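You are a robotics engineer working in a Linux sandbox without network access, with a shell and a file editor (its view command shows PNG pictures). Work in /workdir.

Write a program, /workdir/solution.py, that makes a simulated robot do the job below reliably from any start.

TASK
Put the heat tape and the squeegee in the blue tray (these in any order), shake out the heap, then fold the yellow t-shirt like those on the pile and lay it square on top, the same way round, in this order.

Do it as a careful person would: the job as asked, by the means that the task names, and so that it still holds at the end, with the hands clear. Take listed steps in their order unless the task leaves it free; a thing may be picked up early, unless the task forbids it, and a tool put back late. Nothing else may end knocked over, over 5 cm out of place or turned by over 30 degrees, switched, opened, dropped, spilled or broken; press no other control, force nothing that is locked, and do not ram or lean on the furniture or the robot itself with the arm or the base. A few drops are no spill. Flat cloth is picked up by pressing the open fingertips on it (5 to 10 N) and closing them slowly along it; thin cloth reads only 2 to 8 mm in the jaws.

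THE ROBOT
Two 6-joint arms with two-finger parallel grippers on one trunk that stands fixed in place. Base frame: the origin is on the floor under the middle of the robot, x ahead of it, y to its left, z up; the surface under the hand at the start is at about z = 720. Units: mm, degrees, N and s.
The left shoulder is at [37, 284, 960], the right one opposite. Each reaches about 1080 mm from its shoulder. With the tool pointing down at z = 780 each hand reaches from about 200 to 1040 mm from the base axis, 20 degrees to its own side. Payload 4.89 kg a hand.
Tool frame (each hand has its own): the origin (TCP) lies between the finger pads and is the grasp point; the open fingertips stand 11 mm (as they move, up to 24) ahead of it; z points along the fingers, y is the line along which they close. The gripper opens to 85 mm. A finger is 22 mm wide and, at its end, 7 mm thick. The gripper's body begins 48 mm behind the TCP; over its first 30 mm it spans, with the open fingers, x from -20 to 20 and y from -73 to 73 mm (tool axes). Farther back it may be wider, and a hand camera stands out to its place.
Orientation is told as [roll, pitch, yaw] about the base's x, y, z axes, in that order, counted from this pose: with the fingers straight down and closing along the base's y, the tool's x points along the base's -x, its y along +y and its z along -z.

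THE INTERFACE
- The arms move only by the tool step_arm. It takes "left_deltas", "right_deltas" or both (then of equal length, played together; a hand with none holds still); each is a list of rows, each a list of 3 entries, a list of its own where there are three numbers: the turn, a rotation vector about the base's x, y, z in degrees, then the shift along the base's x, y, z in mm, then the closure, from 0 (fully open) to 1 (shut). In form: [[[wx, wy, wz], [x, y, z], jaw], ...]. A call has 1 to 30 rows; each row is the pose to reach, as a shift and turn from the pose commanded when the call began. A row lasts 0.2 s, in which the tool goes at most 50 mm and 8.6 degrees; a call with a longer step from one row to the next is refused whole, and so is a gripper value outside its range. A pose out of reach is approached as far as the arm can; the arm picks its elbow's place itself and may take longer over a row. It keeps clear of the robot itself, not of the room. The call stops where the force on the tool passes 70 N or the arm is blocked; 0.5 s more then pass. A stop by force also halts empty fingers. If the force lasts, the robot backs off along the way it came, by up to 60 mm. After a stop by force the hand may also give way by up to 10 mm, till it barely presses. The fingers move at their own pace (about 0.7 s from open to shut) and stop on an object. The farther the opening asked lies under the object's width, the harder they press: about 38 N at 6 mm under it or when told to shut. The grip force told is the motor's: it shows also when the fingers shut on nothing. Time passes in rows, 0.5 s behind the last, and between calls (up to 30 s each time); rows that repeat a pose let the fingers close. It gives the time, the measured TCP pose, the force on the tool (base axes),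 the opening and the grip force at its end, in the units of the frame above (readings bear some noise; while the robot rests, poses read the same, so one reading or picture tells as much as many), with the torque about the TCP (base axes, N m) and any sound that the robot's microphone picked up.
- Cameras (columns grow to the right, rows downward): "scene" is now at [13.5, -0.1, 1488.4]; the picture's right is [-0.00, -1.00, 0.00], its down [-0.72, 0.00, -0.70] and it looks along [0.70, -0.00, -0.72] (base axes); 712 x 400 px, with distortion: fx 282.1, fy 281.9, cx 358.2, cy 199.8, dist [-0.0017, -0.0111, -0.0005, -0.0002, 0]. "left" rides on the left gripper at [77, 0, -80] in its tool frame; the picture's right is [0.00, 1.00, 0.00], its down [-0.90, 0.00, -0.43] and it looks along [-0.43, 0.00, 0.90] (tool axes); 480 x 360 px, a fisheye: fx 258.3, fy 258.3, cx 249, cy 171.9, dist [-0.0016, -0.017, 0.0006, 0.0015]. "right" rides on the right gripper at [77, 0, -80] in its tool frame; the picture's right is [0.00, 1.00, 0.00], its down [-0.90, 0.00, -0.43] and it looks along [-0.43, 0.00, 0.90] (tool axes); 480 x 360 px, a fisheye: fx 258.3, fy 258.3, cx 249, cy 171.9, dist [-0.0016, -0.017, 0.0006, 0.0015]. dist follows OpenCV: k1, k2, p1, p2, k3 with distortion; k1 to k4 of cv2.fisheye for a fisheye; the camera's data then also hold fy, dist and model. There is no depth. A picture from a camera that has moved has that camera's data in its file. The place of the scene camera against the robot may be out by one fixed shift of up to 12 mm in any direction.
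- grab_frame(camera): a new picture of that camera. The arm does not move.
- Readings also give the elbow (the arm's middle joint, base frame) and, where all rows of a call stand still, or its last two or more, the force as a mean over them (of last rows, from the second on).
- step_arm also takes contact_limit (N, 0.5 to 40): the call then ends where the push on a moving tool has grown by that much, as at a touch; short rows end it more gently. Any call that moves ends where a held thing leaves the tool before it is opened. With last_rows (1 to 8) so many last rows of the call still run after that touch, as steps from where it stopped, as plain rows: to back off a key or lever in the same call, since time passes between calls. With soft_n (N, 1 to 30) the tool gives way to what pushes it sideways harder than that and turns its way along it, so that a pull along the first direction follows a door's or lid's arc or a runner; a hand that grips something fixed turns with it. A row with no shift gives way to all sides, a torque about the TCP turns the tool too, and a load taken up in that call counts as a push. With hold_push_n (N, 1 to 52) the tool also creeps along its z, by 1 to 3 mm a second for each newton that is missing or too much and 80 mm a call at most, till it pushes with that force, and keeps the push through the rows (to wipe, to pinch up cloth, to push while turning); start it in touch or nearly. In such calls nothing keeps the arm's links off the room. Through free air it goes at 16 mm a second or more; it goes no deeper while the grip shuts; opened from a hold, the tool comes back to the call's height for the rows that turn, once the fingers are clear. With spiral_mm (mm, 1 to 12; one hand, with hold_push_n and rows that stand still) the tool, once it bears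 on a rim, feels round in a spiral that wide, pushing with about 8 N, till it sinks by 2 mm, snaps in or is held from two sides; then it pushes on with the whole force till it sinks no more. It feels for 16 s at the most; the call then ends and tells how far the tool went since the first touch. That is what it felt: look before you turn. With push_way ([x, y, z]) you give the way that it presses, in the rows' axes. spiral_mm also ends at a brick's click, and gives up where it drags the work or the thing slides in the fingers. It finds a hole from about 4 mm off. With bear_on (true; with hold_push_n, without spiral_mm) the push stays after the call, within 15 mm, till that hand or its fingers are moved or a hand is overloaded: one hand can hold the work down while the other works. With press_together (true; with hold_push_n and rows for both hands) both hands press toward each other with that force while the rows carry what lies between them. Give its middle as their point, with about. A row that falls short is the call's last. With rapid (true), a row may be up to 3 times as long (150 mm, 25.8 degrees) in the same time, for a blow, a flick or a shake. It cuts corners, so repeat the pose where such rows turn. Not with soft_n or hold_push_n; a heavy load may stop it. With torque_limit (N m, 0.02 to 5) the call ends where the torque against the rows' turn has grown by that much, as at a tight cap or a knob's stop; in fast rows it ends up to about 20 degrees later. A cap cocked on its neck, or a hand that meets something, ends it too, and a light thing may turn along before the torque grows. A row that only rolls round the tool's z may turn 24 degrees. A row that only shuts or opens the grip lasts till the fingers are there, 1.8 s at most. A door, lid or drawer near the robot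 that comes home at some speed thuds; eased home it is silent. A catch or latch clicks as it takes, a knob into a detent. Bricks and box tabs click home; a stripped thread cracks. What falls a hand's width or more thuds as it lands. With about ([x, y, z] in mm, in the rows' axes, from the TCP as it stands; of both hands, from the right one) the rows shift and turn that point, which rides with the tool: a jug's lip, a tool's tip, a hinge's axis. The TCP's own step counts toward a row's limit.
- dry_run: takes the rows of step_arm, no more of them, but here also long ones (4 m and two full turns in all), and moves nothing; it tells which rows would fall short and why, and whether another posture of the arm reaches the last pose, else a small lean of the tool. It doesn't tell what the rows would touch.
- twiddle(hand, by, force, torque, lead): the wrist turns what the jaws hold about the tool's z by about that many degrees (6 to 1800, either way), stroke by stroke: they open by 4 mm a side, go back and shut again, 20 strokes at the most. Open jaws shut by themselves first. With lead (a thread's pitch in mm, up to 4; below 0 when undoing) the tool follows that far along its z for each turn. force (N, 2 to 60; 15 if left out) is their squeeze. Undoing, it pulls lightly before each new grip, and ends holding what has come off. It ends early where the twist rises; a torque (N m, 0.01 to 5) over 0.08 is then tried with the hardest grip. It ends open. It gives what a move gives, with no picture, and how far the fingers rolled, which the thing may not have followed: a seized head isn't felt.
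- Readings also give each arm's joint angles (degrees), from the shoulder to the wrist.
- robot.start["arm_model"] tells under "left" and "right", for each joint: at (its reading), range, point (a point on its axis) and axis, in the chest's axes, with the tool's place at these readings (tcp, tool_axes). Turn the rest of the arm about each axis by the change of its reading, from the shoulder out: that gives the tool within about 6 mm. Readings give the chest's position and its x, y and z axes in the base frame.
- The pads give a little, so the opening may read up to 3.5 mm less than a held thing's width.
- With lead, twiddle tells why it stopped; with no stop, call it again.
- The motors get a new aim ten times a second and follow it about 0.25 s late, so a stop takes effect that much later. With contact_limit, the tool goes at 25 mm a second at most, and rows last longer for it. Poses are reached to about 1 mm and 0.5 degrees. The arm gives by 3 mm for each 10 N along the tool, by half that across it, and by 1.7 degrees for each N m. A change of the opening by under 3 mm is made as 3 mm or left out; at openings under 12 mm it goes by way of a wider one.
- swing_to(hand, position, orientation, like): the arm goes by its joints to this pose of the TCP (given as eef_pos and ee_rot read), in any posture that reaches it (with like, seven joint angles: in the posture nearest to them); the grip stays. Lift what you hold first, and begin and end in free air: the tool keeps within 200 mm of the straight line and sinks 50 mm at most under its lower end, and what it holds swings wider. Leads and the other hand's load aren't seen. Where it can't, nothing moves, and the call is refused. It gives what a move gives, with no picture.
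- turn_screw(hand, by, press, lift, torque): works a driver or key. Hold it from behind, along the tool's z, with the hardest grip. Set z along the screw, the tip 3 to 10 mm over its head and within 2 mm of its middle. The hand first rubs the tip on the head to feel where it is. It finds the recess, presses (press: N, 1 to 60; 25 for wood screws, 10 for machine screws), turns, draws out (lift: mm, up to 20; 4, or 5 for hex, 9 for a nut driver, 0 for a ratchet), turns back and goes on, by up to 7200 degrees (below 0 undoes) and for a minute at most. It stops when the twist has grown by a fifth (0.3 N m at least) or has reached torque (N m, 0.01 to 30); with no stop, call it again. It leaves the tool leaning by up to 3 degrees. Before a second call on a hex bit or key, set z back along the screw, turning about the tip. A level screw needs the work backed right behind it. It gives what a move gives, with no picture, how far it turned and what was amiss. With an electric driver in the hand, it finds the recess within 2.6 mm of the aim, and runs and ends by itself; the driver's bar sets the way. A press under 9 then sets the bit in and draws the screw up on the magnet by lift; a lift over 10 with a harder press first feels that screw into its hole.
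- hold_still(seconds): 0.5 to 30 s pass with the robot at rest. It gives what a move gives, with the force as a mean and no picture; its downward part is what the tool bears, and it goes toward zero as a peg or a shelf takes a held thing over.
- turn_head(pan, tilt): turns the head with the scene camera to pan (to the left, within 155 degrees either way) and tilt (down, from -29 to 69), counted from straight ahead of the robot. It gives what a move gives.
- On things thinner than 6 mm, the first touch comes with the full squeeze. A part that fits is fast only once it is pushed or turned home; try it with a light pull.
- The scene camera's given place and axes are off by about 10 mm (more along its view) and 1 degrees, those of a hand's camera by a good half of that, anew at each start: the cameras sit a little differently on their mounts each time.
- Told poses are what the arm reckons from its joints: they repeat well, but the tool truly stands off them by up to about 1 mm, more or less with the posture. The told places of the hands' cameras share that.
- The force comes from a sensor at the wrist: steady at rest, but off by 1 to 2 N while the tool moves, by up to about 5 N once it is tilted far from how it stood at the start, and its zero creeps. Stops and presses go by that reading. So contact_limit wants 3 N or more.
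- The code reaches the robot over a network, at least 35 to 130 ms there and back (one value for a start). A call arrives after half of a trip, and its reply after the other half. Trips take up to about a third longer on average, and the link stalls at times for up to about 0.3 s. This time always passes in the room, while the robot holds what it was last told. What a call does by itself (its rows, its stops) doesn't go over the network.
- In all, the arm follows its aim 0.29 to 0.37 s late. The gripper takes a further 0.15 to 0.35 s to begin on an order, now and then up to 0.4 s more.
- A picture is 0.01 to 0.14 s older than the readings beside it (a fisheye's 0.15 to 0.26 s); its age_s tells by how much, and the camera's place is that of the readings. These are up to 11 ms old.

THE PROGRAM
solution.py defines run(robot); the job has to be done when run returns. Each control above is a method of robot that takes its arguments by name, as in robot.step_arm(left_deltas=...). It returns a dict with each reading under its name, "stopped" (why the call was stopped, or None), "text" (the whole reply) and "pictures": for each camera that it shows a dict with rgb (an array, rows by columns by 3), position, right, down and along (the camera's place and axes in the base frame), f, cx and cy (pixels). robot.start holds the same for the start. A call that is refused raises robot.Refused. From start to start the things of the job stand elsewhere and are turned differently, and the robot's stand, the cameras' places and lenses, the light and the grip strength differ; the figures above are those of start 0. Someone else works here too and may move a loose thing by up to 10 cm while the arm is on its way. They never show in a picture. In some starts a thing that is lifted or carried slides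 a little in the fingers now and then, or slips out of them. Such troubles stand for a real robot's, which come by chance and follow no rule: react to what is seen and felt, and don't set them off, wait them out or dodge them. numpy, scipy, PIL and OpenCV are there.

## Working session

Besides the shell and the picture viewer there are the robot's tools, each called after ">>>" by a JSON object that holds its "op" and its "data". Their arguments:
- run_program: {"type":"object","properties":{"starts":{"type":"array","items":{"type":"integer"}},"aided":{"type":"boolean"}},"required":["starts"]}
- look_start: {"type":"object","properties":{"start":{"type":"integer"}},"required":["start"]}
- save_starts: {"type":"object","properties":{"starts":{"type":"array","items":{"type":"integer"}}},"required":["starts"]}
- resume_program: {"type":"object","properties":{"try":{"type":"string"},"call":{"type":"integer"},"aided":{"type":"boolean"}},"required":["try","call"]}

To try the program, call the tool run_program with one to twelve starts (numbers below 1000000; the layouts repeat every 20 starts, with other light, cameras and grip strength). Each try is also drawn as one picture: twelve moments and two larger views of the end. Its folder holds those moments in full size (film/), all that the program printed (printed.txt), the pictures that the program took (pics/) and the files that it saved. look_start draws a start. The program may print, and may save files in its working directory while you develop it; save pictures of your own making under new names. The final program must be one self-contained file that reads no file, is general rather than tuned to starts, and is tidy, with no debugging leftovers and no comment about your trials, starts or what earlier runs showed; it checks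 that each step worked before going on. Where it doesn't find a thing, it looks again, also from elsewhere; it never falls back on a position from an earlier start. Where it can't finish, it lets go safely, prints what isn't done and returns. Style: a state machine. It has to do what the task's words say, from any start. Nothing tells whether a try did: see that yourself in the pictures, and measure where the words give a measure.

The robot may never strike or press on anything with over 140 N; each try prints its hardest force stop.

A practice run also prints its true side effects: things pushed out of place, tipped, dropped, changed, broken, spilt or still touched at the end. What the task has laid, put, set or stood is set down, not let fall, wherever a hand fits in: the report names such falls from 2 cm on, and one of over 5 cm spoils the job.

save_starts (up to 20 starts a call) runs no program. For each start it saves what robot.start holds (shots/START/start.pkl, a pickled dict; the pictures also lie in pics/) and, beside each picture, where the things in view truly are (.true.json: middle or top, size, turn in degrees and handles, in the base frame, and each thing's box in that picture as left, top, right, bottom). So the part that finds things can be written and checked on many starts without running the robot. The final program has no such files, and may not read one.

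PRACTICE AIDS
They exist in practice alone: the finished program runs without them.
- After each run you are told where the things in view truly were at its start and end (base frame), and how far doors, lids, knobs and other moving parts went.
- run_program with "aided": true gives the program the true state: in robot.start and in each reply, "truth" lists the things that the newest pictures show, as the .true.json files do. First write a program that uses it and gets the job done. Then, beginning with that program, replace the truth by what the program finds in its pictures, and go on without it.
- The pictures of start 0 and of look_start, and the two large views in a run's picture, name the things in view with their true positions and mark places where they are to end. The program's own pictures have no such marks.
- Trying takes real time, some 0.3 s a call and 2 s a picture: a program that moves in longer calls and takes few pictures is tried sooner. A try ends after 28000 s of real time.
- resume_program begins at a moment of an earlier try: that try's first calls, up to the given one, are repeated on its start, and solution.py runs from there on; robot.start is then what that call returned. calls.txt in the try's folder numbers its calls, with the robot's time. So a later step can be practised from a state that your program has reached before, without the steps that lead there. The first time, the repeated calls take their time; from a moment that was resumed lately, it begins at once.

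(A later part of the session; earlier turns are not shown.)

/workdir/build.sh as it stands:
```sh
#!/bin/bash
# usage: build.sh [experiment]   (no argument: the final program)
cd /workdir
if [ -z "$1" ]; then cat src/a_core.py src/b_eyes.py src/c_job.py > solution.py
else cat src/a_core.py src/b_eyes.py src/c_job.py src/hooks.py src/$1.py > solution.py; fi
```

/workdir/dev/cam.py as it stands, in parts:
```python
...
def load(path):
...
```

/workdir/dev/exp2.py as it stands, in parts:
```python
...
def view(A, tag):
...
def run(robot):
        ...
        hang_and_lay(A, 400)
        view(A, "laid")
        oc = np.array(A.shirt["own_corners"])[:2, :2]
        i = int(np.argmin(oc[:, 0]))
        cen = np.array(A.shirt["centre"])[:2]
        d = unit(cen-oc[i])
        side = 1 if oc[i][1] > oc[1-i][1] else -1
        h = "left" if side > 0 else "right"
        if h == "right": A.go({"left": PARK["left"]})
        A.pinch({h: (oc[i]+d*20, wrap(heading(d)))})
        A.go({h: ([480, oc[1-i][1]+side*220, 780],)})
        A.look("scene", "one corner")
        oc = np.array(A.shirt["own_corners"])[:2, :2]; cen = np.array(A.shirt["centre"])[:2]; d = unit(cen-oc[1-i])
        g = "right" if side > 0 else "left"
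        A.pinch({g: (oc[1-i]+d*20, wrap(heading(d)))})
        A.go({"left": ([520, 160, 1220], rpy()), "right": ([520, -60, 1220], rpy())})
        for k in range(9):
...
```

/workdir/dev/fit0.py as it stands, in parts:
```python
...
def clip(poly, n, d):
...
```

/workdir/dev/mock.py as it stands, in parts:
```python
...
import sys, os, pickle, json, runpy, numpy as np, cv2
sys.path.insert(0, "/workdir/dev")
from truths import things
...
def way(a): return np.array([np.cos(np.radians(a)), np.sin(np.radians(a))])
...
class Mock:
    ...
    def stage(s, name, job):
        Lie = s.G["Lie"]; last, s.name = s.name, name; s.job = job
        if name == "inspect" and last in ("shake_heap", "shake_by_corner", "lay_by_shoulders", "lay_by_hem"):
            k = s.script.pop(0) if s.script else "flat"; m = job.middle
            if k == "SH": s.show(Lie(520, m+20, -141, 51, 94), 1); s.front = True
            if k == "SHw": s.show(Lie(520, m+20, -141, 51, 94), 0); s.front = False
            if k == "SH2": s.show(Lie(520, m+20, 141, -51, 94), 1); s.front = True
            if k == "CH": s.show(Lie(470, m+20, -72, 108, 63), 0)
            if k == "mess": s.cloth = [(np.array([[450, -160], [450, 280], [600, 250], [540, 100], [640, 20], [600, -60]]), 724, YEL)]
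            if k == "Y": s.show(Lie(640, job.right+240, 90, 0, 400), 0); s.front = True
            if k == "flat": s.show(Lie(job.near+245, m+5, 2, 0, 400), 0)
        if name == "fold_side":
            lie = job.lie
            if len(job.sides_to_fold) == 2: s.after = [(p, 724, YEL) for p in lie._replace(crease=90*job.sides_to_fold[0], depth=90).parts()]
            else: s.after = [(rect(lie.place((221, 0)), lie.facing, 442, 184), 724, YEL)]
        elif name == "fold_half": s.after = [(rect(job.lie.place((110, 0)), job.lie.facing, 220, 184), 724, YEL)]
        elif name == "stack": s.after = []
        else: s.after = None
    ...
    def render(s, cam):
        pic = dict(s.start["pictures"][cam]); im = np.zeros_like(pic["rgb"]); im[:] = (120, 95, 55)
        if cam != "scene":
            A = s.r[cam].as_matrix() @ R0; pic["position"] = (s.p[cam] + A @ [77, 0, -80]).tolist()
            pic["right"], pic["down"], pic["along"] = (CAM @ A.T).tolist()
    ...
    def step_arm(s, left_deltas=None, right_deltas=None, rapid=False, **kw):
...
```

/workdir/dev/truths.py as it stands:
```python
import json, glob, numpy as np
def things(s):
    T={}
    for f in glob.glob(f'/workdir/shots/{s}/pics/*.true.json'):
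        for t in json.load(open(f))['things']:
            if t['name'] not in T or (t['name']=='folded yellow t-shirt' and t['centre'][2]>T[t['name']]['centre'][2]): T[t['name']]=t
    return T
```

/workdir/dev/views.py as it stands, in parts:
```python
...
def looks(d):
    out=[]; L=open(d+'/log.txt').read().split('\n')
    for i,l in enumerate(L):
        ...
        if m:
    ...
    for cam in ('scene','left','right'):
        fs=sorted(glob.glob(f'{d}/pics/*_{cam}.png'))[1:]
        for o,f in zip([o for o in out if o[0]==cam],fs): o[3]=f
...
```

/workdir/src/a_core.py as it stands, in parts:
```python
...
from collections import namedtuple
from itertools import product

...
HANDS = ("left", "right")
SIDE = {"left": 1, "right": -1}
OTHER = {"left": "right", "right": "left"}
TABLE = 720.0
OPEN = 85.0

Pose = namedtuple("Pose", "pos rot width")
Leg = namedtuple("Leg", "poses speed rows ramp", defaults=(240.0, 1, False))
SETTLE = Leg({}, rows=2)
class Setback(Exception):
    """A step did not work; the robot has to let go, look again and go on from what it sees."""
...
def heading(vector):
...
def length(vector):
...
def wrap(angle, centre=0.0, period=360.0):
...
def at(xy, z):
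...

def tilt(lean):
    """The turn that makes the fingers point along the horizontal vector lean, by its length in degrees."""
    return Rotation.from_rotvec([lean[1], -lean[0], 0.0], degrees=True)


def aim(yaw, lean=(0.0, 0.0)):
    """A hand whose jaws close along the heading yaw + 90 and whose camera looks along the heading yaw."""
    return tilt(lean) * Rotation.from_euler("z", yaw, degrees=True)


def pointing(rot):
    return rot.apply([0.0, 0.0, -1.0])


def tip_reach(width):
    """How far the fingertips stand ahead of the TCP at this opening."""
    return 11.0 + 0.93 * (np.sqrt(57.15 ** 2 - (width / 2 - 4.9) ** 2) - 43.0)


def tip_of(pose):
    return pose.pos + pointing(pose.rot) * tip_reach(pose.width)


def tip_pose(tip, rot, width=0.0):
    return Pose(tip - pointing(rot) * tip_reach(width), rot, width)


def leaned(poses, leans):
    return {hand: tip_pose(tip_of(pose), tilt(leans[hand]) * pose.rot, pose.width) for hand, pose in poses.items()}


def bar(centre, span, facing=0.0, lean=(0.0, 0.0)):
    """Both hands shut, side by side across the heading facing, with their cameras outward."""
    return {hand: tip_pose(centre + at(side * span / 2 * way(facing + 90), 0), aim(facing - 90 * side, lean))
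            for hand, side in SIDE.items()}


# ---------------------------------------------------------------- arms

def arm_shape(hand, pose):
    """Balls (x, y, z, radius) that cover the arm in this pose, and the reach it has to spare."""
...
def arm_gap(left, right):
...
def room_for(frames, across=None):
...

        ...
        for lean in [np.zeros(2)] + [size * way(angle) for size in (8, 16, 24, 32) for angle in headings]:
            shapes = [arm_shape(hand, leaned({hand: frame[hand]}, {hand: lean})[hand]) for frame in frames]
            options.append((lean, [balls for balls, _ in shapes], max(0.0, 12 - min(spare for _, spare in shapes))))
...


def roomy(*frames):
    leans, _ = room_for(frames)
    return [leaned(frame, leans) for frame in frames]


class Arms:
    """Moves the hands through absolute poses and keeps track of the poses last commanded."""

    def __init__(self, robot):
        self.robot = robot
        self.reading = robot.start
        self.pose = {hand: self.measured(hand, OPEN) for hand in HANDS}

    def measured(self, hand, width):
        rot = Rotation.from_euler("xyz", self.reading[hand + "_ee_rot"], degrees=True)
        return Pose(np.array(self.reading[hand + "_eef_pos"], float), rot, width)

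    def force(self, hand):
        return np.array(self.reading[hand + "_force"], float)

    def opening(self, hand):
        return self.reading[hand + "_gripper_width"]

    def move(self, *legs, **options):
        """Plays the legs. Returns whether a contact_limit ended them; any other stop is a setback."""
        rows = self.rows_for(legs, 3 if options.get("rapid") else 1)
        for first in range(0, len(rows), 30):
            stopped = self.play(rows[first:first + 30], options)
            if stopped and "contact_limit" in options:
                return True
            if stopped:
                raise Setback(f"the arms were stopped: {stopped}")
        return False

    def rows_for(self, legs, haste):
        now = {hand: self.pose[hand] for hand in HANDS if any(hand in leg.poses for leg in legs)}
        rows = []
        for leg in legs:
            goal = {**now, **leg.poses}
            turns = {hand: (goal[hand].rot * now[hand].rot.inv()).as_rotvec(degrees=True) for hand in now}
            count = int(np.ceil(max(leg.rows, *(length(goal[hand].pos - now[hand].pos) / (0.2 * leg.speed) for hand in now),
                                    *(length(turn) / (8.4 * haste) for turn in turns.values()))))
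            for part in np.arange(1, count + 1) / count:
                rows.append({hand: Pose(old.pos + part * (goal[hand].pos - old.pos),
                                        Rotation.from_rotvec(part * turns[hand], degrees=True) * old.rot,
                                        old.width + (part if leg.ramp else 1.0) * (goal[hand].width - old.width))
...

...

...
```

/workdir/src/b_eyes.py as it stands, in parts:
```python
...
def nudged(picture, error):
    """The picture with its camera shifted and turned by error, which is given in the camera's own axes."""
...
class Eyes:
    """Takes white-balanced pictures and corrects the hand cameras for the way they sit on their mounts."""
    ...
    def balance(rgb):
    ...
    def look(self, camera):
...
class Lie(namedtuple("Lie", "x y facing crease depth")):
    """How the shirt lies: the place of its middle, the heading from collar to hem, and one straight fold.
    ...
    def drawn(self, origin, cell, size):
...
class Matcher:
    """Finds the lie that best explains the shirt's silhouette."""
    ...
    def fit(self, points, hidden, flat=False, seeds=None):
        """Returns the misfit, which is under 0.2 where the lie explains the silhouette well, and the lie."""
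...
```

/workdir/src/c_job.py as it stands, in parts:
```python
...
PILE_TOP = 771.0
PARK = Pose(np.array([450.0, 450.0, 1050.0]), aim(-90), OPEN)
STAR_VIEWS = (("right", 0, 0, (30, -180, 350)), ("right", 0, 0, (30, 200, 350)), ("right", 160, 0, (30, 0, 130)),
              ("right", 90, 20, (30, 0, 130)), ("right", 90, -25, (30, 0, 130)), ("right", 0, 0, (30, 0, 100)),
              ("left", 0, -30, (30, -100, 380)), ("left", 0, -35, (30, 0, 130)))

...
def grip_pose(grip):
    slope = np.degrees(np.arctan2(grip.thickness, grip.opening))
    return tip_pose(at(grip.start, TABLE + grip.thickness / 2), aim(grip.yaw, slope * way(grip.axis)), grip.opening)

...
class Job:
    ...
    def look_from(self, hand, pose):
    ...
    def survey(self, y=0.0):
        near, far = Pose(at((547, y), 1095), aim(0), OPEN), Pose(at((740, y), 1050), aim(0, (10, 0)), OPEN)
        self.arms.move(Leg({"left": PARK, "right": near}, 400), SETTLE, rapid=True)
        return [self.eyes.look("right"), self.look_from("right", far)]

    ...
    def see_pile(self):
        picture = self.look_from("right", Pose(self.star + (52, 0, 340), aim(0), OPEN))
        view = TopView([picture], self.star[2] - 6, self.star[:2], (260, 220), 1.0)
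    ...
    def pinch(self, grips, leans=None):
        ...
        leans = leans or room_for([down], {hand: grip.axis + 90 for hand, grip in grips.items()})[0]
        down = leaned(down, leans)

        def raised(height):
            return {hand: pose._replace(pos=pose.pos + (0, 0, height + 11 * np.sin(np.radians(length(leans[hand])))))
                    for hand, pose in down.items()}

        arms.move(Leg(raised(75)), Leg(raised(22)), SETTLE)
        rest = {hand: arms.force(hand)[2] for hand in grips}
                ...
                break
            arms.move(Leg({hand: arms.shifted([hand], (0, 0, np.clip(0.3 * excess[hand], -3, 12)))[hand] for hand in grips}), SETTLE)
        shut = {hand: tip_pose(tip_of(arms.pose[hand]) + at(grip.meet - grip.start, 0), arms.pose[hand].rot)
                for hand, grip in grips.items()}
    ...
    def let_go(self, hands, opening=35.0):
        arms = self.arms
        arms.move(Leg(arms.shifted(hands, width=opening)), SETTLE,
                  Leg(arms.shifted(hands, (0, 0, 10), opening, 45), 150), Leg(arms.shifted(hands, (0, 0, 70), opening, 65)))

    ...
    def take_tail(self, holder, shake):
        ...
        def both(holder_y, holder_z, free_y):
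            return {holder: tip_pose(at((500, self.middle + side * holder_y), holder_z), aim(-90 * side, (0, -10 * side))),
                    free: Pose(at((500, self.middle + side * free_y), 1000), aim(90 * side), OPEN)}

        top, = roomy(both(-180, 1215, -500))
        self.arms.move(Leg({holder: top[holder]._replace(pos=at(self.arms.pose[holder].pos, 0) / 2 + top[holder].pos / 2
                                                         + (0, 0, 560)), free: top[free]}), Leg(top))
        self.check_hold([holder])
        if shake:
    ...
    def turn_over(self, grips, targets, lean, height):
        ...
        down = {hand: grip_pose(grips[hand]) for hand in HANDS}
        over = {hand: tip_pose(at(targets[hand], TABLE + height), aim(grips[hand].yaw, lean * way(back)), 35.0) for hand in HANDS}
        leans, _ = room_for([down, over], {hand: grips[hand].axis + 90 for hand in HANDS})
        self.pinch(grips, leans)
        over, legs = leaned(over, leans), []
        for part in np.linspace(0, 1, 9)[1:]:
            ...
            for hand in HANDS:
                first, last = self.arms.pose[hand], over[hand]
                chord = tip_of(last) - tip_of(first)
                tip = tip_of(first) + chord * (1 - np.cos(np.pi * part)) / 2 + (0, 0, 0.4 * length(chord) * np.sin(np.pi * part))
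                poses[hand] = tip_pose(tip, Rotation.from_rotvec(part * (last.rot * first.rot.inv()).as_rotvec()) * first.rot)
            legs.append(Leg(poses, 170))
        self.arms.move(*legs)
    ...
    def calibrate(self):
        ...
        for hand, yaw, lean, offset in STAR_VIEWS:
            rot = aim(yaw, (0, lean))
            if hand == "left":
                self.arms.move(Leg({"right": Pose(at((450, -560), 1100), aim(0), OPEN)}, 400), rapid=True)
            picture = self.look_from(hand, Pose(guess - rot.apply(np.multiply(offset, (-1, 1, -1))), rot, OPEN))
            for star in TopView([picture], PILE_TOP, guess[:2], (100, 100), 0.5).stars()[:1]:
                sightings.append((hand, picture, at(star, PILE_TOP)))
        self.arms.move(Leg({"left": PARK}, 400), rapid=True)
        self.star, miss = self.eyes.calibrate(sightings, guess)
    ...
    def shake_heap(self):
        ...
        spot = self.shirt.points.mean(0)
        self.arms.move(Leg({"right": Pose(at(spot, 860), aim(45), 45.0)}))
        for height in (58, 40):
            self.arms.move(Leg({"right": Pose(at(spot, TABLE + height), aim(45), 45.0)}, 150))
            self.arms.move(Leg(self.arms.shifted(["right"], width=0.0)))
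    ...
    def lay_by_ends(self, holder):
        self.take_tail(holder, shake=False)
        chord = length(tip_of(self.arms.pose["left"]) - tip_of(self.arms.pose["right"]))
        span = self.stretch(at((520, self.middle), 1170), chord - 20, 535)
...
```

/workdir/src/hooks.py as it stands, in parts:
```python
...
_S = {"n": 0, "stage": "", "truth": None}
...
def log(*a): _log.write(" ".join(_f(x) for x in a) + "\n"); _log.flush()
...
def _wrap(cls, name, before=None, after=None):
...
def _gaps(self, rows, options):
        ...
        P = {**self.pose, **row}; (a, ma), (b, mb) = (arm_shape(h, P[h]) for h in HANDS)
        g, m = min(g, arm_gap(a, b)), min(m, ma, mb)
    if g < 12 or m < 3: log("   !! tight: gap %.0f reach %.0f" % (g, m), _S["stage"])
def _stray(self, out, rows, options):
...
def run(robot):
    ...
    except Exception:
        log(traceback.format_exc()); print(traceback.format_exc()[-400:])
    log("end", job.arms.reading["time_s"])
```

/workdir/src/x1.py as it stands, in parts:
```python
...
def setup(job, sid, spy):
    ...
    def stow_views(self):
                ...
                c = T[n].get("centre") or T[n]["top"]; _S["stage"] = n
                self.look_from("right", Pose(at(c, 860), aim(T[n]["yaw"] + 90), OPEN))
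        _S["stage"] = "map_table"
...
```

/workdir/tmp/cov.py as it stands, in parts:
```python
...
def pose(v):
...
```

```bash
cd /workdir; python3 - <<'E'
import re
p='src/a_core.py'; s=open(p).read()
s=s.replace('''Pose = namedtuple("Pose", "pos rot width")
''','')
a=s.index('def tilt(lean)'); b=s.index('# ---------------------------------------------------------------- arms')
s=s[:a]+'''def tilt(lean):
    return Rotation.from_rotvec([lean[1], -lean[0], 0.0], degrees=True)


def tip_reach(width):
    """How far the fingertips stand ahead of the TCP at this opening."""
    return 11.0 + 0.93 * (np.sqrt(57.15 ** 2 - (width / 2 - 4.9) ** 2) - 43.0)


class Pose(namedtuple("Pose", "pos yaw lean width", defaults=(0.0, (0.0, 0.0), OPEN))):
    """A hand whose camera looks along the heading yaw and whose jaws close across it.

    The fingers point down, and along the horizontal vector lean by as many degrees as it is long.
    """

    @classmethod
    def with_tips(cls, tip, yaw, lean=(0.0, 0.0), width=0.0):
        return cls(tip - tilt(lean).apply([0.0, 0.0, -tip_reach(width)]), yaw, lean, width)

    @property
    def rot(self):
        return tilt(self.lean) * Rotation.from_euler("z", self.yaw, degrees=True)

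    @property
    def pointing(self):
        return tilt(self.lean).apply([0.0, 0.0, -1.0])

    @property
    def tip(self):
        return self.pos + self.pointing * tip_reach(self.width)

    def leaned(self, lean):
        return Pose.with_tips(self.tip, self.yaw, np.add(self.lean, lean), self.width)

    def shifted(self, shift):
        return self._replace(pos=self.pos + shift)

    def toward(self, goal, part):
        return Pose(*(np.add(old, part * np.subtract(new, old)) for old, new in zip(self, goal)))


def bar(centre, span, facing=0.0, lean=(0.0, 0.0)):
    """Both hands shut, side by side across the heading facing, with their cameras outward."""
    return {hand: Pose.with_tips(centre + at(side * span / 2 * way(facing + 90), 0), facing - 90 * side, lean)
            for hand, side in SIDE.items()}


'''+s[b:]
s=s.replace("arm_shape(hand, leaned({hand: frame[hand]}, {hand: lean})[hand])","arm_shape(hand, frame[hand].leaned(lean))")
s=s.replace("return [leaned(frame, leans) for frame in frames]","return [{hand: pose.leaned(leans[hand]) for hand, pose in frame.items()} for frame in frames]")
a=s.index('class Arms:')
s=s[:a]+'''class Arms:
    """Moves the hands through absolute poses and keeps track of the poses last commanded."""

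    def __init__(self, robot):
        self.robot = robot
        self.reading = robot.start
        self.pose = {hand: self.measured(hand, Pose(None)) for hand in HANDS}

    def measured(self, hand, near):
        rot = Rotation.from_euler("xyz", self.reading[hand + "_ee_rot"], degrees=True)
        fingers = rot.apply([0.0, 0.0, -1.0])
        lean = np.degrees(np.arctan2(length(fingers[:2]), -fingers[2])) * way(heading(fingers))
        yaw = heading((tilt(lean).inv() * rot).apply([1.0, 0.0, 0.0]))
        return Pose(np.array(self.reading[hand + "_eef_pos"], float), wrap(yaw, near.yaw), lean, near.width)

    def force(self, hand):
        return np.array(self.reading[hand + "_force"], float)

    def opening(self, hand):
        return self.reading[hand + "_gripper_width"]

    def shifted(self, hands, shift=(0, 0, 0), width=None, back=0.0):
        """The present poses, shifted, drawn back along the fingers and with another opening."""
        poses = {hand: self.pose[hand].shifted(shift - back * self.pose[hand].pointing) for hand in hands}
        return poses if width is None else {hand: pose._replace(width=width) for hand, pose in poses.items()}

    def move(self, *legs, **options):
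        """Plays the legs. Returns whether a contact_limit ended them; any other stop is a setback."""
        rows = self.rows_for(legs, 3 if options.get("rapid") else 1)
        while rows:
            count = len(list(takewhile(lambda row: all(abs(pose.yaw - self.pose[hand].yaw) < 165 for hand, pose in row.items()),
                                       rows[:30])))
            stopped, rows = self.play(rows[:count], options), rows[count:]
            if stopped and "contact_limit" in options:
                return True
            if stopped:
                raise Setback(f"the arms were stopped: {stopped}")
        return False

    def rows_for(self, legs, haste):
        now = {hand: self.pose[hand] for hand in HANDS if any(hand in leg.poses for leg in legs)}
        rows = []
        for leg in legs:
            goal, count = {**now, **leg.poses}, leg.rows
            for hand, old in now.items():
                nod = length(np.subtract(goal[hand].lean, old.lean))
                turn = np.hypot(nod, abs(goal[hand].yaw - old.yaw) + 0.5 * nod * bool(goal[hand].yaw != old.yaw))
                count = max(count, length(goal[hand].pos - old.pos) / (0.2 * leg.speed), turn / (8.4 * haste))
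                if not leg.ramp:
                    now[hand] = old._replace(width=goal[hand].width)
            count = int(np.ceil(count))
            rows += [{hand: old.toward(goal[hand], step / count) for hand, old in now.items()} for step in range(1, count + 1)]
            now = goal
        return rows

    def play(self, rows, options):
        deltas = {hand + "_deltas": [[(row[hand].rot * self.pose[hand].rot.inv()).as_rotvec(degrees=True).tolist(),
                                      (row[hand].pos - self.pose[hand].pos).tolist(),
                                      float(np.clip(1 - row[hand].width / OPEN, 0, 1))] for row in rows]
                  for hand in rows[0]}
        self.reading = self.robot.step_arm(**deltas, **options)
        stopped = self.reading["stopped"]
        for hand, goal in rows[-1].items():
            real = self.measured(hand, goal)
            strayed = length(real.pos - goal.pos) > 5 + 0.35 * length(self.force(hand))
            self.pose[hand] = real if stopped or strayed else goal
        return stopped


'''
s=s.replace("from itertools import product","from itertools import product, takewhile")
open(p,'w').write(s)

p='src/c_job.py'; s=open(p).read()
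def rep(a,b,n=1):
    global s
    assert a in s, a
    s=s.replace(a,b)
rep('Pose(np.array([450.0, 450.0, 1050.0]), aim(-90), OPEN)','Pose(np.array([450.0, 450.0, 1050.0]), -90.0)')
rep('return tip_pose(at(grip.start, TABLE + grip.thickness / 2), aim(grip.yaw, slope * way(grip.axis)), grip.opening)','return Pose.with_tips(at(grip.start, TABLE + grip.thickness / 2), grip.yaw, slope * way(grip.axis), grip.opening)')
rep('Pose(at((547, y), 1095), aim(0), OPEN), Pose(at((740, y), 1050), aim(0, (10, 0)), OPEN)','Pose(at((547, y), 1095)), Pose(at((740, y), 1050), 0, (10, 0))')
rep('Pose(self.star + (52, 0, 340), aim(0), OPEN)','Pose(self.star + (52, 0, 340))')
rep('''        down = leaned(down, leans)

        def raised(height):
            return {hand: pose._replace(pos=pose.pos + (0, 0, height + 11 * np.sin(np.radians(length(leans[hand])))))
''','''
        def raised(height):
            return {hand: pose.leaned(leans[hand]).shifted((0, 0, height + 11 * np.sin(np.radians(length(leans[hand])))))
''')
rep('{hand: arms.shifted([hand], (0, 0, np.clip(0.3 * excess[hand], -3, 12)))[hand] for hand in grips}','{hand: arms.pose[hand].shifted((0, 0, np.clip(0.3 * excess[hand], -3, 12))) for hand in grips}')
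rep('tip_pose(tip_of(arms.pose[hand]) + at(grip.meet - grip.start, 0), arms.pose[hand].rot)','Pose.with_tips(arms.pose[hand].tip + at(grip.meet - grip.start, 0), grip.yaw, arms.pose[hand].lean)')
rep('tip_pose(at((500, self.middle + side * holder_y), holder_z), aim(-90 * side, (0, -10 * side)))','Pose.with_tips(at((500, self.middle + side * holder_y), holder_z), -90 * side, (0, -10 * side))')
rep('Pose(at((500, self.middle + side * free_y), 1000), aim(90 * side), OPEN)','Pose(at((500, self.middle + side * free_y), 1000), 90 * side)')
rep('''        self.arms.move(Leg({holder: top[holder]._replace(pos=at(self.arms.pose[holder].pos, 0) / 2 + top[holder].pos / 2
                                                         + (0, 0, 560)), free: top[free]}), Leg(top))
''','''        halfway = self.arms.pose[holder].toward(top[holder], 0.5)
        self.arms.move(Leg({holder: halfway._replace(pos=at(halfway.pos, 1160)), free: top[free]}), Leg(top))
''')
rep('tip_pose(at(targets[hand], TABLE + height), aim(grips[hand].yaw, lean * way(back)), 35.0)','Pose.with_tips(at(targets[hand], TABLE + height), grips[hand].yaw, lean * way(back), 35.0)')
rep('over, legs = leaned(over, leans), []','legs = []')
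rep('''                first, last = self.arms.pose[hand], over[hand]
                chord = tip_of(last) - tip_of(first)
                tip = tip_of(first) + chord * (1 - np.cos(np.pi * part)) / 2 + (0, 0, 0.4 * length(chord) * np.sin(np.pi * part))
                poses[hand] = tip_pose(tip, Rotation.from_rotvec(part * (last.rot * first.rot.inv()).as_rotvec()) * first.rot)
''','''                first, last = self.arms.pose[hand], over[hand].leaned(leans[hand])
                chord = last.tip - first.tip
                tip = first.tip + chord * (1 - np.cos(np.pi * part)) / 2 + (0, 0, 0.4 * length(chord) * np.sin(np.pi * part))
                poses[hand] = Pose.with_tips(tip, first.yaw, first.toward(last, part).lean)
''')
rep('rot = aim(yaw, (0, lean))','pose = Pose(guess, yaw, (0, lean))')
rep('Pose(at((450, -560), 1100), aim(0), OPEN)','Pose(at((450, -560), 1100))')
rep('Pose(guess - rot.apply(np.multiply(offset, (-1, 1, -1))), rot, OPEN)','pose.shifted(pose.rot.apply(offset))')
rep('''(("right", 0, 0, (30, -180, 350)), ("right", 0, 0, (30, 200, 350))''','''(("right", 0, 0, (30, 180, 350)), ("right", 0, 0, (30, -200, 350))''')
rep('(30, -100, 380)','(30, 100, 380)')
rep('Pose(at(spot, 860), aim(45), 45.0)','Pose(at(spot, 860), 45.0, width=45.0)')
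rep('Pose(at(spot, TABLE + height), aim(45), 45.0)','Pose(at(spot, TABLE + height), 45.0, width=45.0)')
rep('length(tip_of(self.arms.pose["left"]) - tip_of(self.arms.pose["right"]))','length(self.arms.pose["left"].tip - self.arms.pose["right"].tip)')
open(p,'w').write(s)
p='src/x1.py'; s=open(p).read()
rep('Pose(at(c, 860), aim(T[n]["yaw"] + 90), OPEN)','Pose(at(c, 860), T[n]["yaw"] + 90)')
open(p,'w').write(s)
E
./build.sh x1; time python3 dev/mock.py 0,CH,SHw,Y,flat | cut -c1-150
cat > dev/lib.py <<'E'
import sys, re, glob, json, runpy, os, numpy as np, cv2
sys.path.insert(0, '/workdir/dev')
from views import looks, sheet
G = {}
exec(''.join(open('/workdir/src/%s.py' % f).read() for f in ('a_core', 'b_eyes', 'c_job')), G)
globals().update({k: v for k, v in G.items() if not k.startswith('__')})
def errors(d):
    for l in open(d + '/log.txt'):
        if 'ERR' in l: return {k: np.array(v) for k, v in eval(l.split('ERR')[1]).items()}
    return {k: np.zeros(6) for k in ('scene', 'left', 'right')}
def pic(path):
    d = os.path.dirname(os.path.dirname(path)); cam = path[:-4].split('_')[-1]
    raw = json.load(open(path[:-4] + '.json')); rgb = cv2.imread(path)[:, :, ::-1]
    first = sorted(glob.glob(f'{d}/pics/*_{cam}.png'))[0]
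    p = {**raw, 'rgb': (rgb * Eyes.balance(cv2.imread(first)[:, :, ::-1])).astype(np.float32), 'position': np.array(raw['position'], float), 'axes': np.array([raw['right'], raw['down'], raw['along']], float)}
    return nudged(p, errors(d)[cam])
def draw(view, polys=(), pts=(), text=''):
    im = np.clip(view.rgb, 0, 255).astype(np.uint8)[::-1, ::-1].copy()
    px = lambda P: (view.xy[-1, -1] - np.asarray(P, float)[..., :2])[..., ::-1] / view.cell
    for P in polys: cv2.polylines(im, [np.int32(px(P) * 16)], True, (255, 0, 0), 1, cv2.LINE_AA, 4)
    for P, n in pts:
        c = tuple(np.int32(px(P)).tolist()); cv2.circle(im, c, 2, (200, 0, 200), -1); cv2.putText(im, n, (c[0] + 3, c[1]), 0, 0.4, (200, 0, 200), 1)
    cv2.putText(im, text, (2, 12), 0, 0.42, (0, 0, 0), 3); cv2.putText(im, text, (2, 12), 0, 0.42, (255, 255, 255), 1)
    return im
E
python3 - <<'E'
import sys; sys.path.insert(0,'dev')
from lib import *
M=Matcher()
for lie in [Lie(520,60,-141,51,94),Lie(470,60,-72,108,63),Lie(470,60,20,90,90),Lie(470,60,50,200,130)]:
    o=np.array([100.,-400]); pts=np.argwhere(lie.drawn(o,2.0,450))*2.0+o
    c,f=M.fit(pts,np.zeros((0,2))); print(round(c,2),np.round(f),lie, pts.min(0),pts.max(0))
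E
```

```text
variant 0 [36.0, 115.0] (45.0 35.0 20.0 3.0) (40.0 30.0 30.0 3.0) (90.0 85.0) (45.0 38.0 38.0 7.0) (60.0 50.0 50.0 15.0) False
== calibrate t=0
   calib 8 ([535.7, -348.1, 770.9] 0.1) [0.0, 0.3, -0.0, 0.0, 0.0, 0.0] [-0.0, 0.0, -0.2, -0.0, 0.0, 0.0] ERR {'scene': [0.0, 0.0, 0.0, 0.0, 0.0, 0.0]
== map_table t=29
   map 312.0 -222.0 380.0
== inspect t=33
== shake_heap t=36
   span 529.0
== inspect t=89
   fit flat 2.48 (468.9 -15.3 129.4 0 400.0) area 76976
   fit fold 0.24 (526.2 20.8 103.9 292.4 47.2) area 76976
== shake_by_corner t=93
   span 529.0
== inspect t=131
   fit flat 1.48 (497.6 125.4 347.8 0 400.0) area 91836
   fit fold 0.34 (527.1 66.0 224.4 45.0 94.1) area 91836
== lay_by_shoulders t=135
   !! tight: gap 83 reach -14 lay_by_shoulders
== inspect t=158
   fit flat 0.01 (638.9 18.3 89.9 0 400.0) area 142432
== lay_by_shoulders t=162
== inspect t=187
   fit flat 0.01 (624.5 50.4 2.0 0 400.0) area 142364
== fold_side t=190
   !! tight: gap -19 reach 76 fold_side
   fit fold 0.01 (624.6 49.6 2.5 89.6 90.1) area 110920
== fold_side t=208
   !! tight: gap 96 reach -8 fold_side
== fold_half t=225
== stack t=242
   pile ([570.9, -355.1] -11.0 233.7 194.4) ()
   pile ([570.9, -355.1] -11.0 233.7 194.4) ()
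end 267.4
start 0 ok 267 s 175 calls
0.01 [520.  61. 219.  51.  96.] Lie(x=520, y=60, facing=-141, crease=51, depth=94) [240. -34.] [728. 294.]
0.01 [471.  61. 288. 109.  64.] Lie(x=470, y=60, facing=-72, crease=108, depth=63) [ 218. -216.] [682. 242.]
0.01 [470.  61.  20.  90.  91.] Lie(x=470, y=60, facing=20, crease=90, depth=90) [ 264. -190.] [748. 228.]
0.01 [469.  59.  50. 200. 130.] Lie(x=470, y=60, facing=50, crease=200, depth=130) [ 238. -128.] [738. 340.]
real	0m16.426s
user	0m16.050s
sys	0m0.814s
```

```bash
cd /workdir; python3 - <<'E'
def edit(p):
    global s,path
    path=p; s=open(p).read()
def rep(a,b):
    global s
    assert a in s, a
    s=s.replace(a,b); open(path,'w').write(s)
edit('src/a_core.py')
rep('''    def rows_for(self''','''    def route(self, goal, speed=240.0):
        """Legs to the goal poses: both hands at once or, where the arms would meet on the way, one after the other."""
        def gap(legs):
            return min(arm_gap(*(arm_shape(hand, row.get(hand, self.pose[hand]))[0] for hand in HANDS))
                       for row in self.rows_for(legs, 1))

        firsts = [[]] + [[Leg({hand: pose}, speed)] for hand, pose in goal.items()]
        firsts += [[Leg({hand: PARK[hand]}, speed), Leg({OTHER[hand]: goal[OTHER[hand]]}, speed)]
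                   for hand in HANDS if len(goal) == 2]
        return max((first + [Leg(goal, speed)] for first in firsts), key=lambda legs: min(gap(legs), 20.0))

    def rows_for(self''')
rep('''def bar(''','''PARK = {hand: Pose(np.array([450.0, 450.0 * side, 1050.0]), -90.0 * side) for hand, side in SIDE.items()}


def bar(''')
edit('src/c_job.py')
rep('PARK = Pose(np.array([450.0, 450.0, 1050.0]), -90.0)\n','')
rep('''        self.arms.move(Leg({"left": PARK, "right": near}, 400), SETTLE, rapid=True)
        return [self.eyes.look("right"), self.look_from("right", far)]''','''        self.arms.move(*self.arms.route({"left": PARK["left"], "right": far}, 400), SETTLE, rapid=True)
        return [self.eyes.look("right"), self.look_from("right", near)]''')
rep('{"left": PARK}','{"left": PARK["left"]}')
rep('arms.move(Leg(raised(75)), Leg(raised(22)), SETTLE)','arms.move(*arms.route(raised(75)), Leg(raised(22)), SETTLE)')
edit('src/hooks.py')
rep('''        g, m = min(g, arm_gap(a, b)), min(m, ma, mb)
    if g < 12 or m < 3: log("   !! tight: gap %.0f reach %.0f" % (g, m), _S["stage"])''','''        if min(arm_gap(a, b) - 9, ma, mb) < min(g - 9, m): w = [(P[h].pos.round(), np.round(P[h].yaw), np.round(P[h].lean)) for h in HANDS]
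        g, m = min(g, arm_gap(a, b)), min(m, ma, mb)
    if g < 12 or m < 3: log("   !! tight: gap %.0f reach %.0f" % (g, m), _S["stage"], w)''')
edit('dev/mock.py')
rep('Lie(520, m+20, -141, 51, 94)','Lie(530, m+20, 129, 51, 94)')
rep('Lie(520, m+20, 141, -51, 94)','Lie(530, m+20, -129, -51, 94)')
rep('Lie(470, m+20, -72, 108, 63)','Lie(500, m+20, 72, 108, 63)')
E
./build.sh x1; time G='tight|fit|SETB|Error|pile|==' python3 dev/mock.py 0,CH,SHw,Y,flat | cut -c1-180;  G='tight|SETB|Error' python3 dev/mock.py 12,mess,SH2,flat 9,SH 13,SH 11,SH 1,SH2 | cut -c1-180
```

```text
== calibrate t=0
== map_table t=29
== inspect t=33
== shake_heap t=36
== inspect t=89
   fit flat 1.20 (518.2 62.0 73.6 0 400.0) area 104032
   fit fold 0.01 (499.8 65.2 71.5 108.6 63.1) area 104032
== shake_by_corner t=93
== inspect t=133
   fit flat 0.97 (550.0 68.1 133.1 0 400.0) area 106744
   fit fold 0.01 (530.5 64.2 128.8 51.2 93.8) area 106744
== lay_by_shoulders t=137
   !! tight: gap 83 reach -14 lay_by_shoulders (([746.0, -140.0, 892.0] -180.0 [6.0, 19.0]) ([513.0, -148.0, 888.0] 0.0 [8.0, 25.0]))
== inspect t=159
   fit flat 0.01 (638.9 18.3 89.9 0 400.0) area 142432
== lay_by_shoulders t=163
== inspect t=188
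   fit flat 0.01 (624.5 50.4 2.0 0 400.0) area 142364
== fold_side t=191
   fit fold 0.01 (624.6 49.6 2.5 89.6 90.1) area 110920
== fold_side t=210
   !! tight: gap 96 reach -8 fold_side (([539.0, 128.0, 879.0] 3.0 [10.0, -35.0]) ([823.0, 58.0, 877.0] 3.0 [18.0, -34.0]))
== fold_half t=227
== stack t=245
   pile ([570.9, -355.1] -11.0 233.7 194.4) ()
   pile ([570.9, -355.1] -11.0 233.7 194.4) ()
start 0 ok 270 s 175 calls
   !! tight: gap 105 reach -11 fold_side (([836.0, 18.0, 879.0] 2.0 [7.0, 35.0]) ([559.0, -63.0, 880.0] 2.0 [-1.0, 35.0]))
   !! tight: gap 11 reach 119 fold_side (([561.0, -212.0, 820.0] 2.0 [8.0, 5.0]) ([845.0, -110.0, 821.0] 2.0 [16.0, 5.0]))
   !! tight: gap 139 reach -20 fold_side (([847.0, 72.0, 880.0] 2.0 [-1.0, 35.0]) ([558.0, -19.0, 880.0] 2.0 [-1.0, 35.0]))
   !! tight: gap 123 reach -5 fold_side (([838.0, 32.0, 879.0] 2.0 [7.0, 35.0]) ([549.0, -41.0, 879.0] 2.0 [7.0, 35.0]))
   !! tight: gap 73 reach -3 stack (([674.0, -271.0, 948.0] -83.0 [-10.0, -17.0]) ([690.0, -419.0, 951.0] 97.0 [-10.0, -1.0]))
   !! tight: gap 93 reach -0 fold_side (([541.0, 118.0, 879.0] 2.0 [9.0, -35.0]) ([823.0, 46.0, 877.0] 2.0 [17.0, -34.0]))
start 12 ok 239 s 157 calls
start 9 ok 195 s 137 calls
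start 13 ok 197 s 137 calls
start 11 ok 196 s 137 calls
start 1 ok 196 s 137 calls
real	0m14.817s
user	0m14.769s
sys	0m0.605s
```

```bash
cd /workdir; python3 - <<'E'
def edit(p):
    global s,path
    path=p; s=open(p).read()
def rep(a,b):
    global s
    assert a in s, a
    s=s.replace(a,b); open(path,'w').write(s)
edit('src/c_job.py')
rep('''        arms.move(Leg(arms.shifted(hands, width=opening)), SETTLE,
                  Leg(arms.shifted(hands, (0, 0, 10), opening, 45), 150), Leg(arms.shifted(hands, (0, 0, 70), opening, 65)))''','''        clear = {hand: pose._replace(lean=np.multiply(pose.lean, 0.7))
                 for hand, pose in arms.shifted(hands, (0, 0, 55), opening, 45).items()}
        arms.move(Leg(arms.shifted(hands, width=opening)), SETTLE, Leg(arms.shifted(hands, (0, 0, 8), opening, 38), 150), Leg(clear))''')
E
cat > src/x0.py <<'E'
class Enough(Exception): pass
def setup(job, sid, spy):
    def stop(self): raise Enough
    def stow_views(self):
        T = {t["name"]: t for t in spy.start["truth"]}
        self.see_pile()
        T.update({t["name"]: t for t in _S["truth"] or []})
        for n in ("heat tape", "squeegee", "tee tray"):
            if n in T:
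                c = T[n].get("centre") or T[n]["top"]; _S["stage"] = n; log("   thing", n, c, T[n]["yaw"])
                self.look_from("right", Pose(at(c, 860), T[n]["yaw"] + 90))
        _S["stage"] = "map_table"
    _wrap(Job, "map_table", stow_views)
    _wrap(Job, "inspect", stop); _wrap(Job, "recover", stop)
E
sed -i 's/print(traceback.format_exc()\[-400:\])/print(traceback.format_exc().strip().split("\\n")[-1][:150])/' src/hooks.py
./build.sh x0; G='calib|Error' python3 dev/mock.py 0 | cut -c1-100
```

```text
== calibrate t=0
   calib 8 ([535.7, -348.1, 770.9] 0.1) [0.0, 0.3, -0.0, 0.0, 0.0, 0.0] [-0.0, 0.0, -0.2, -0.0, 0.0,
<run_path>.Enough
start 0 ok 34 s 35 calls
```

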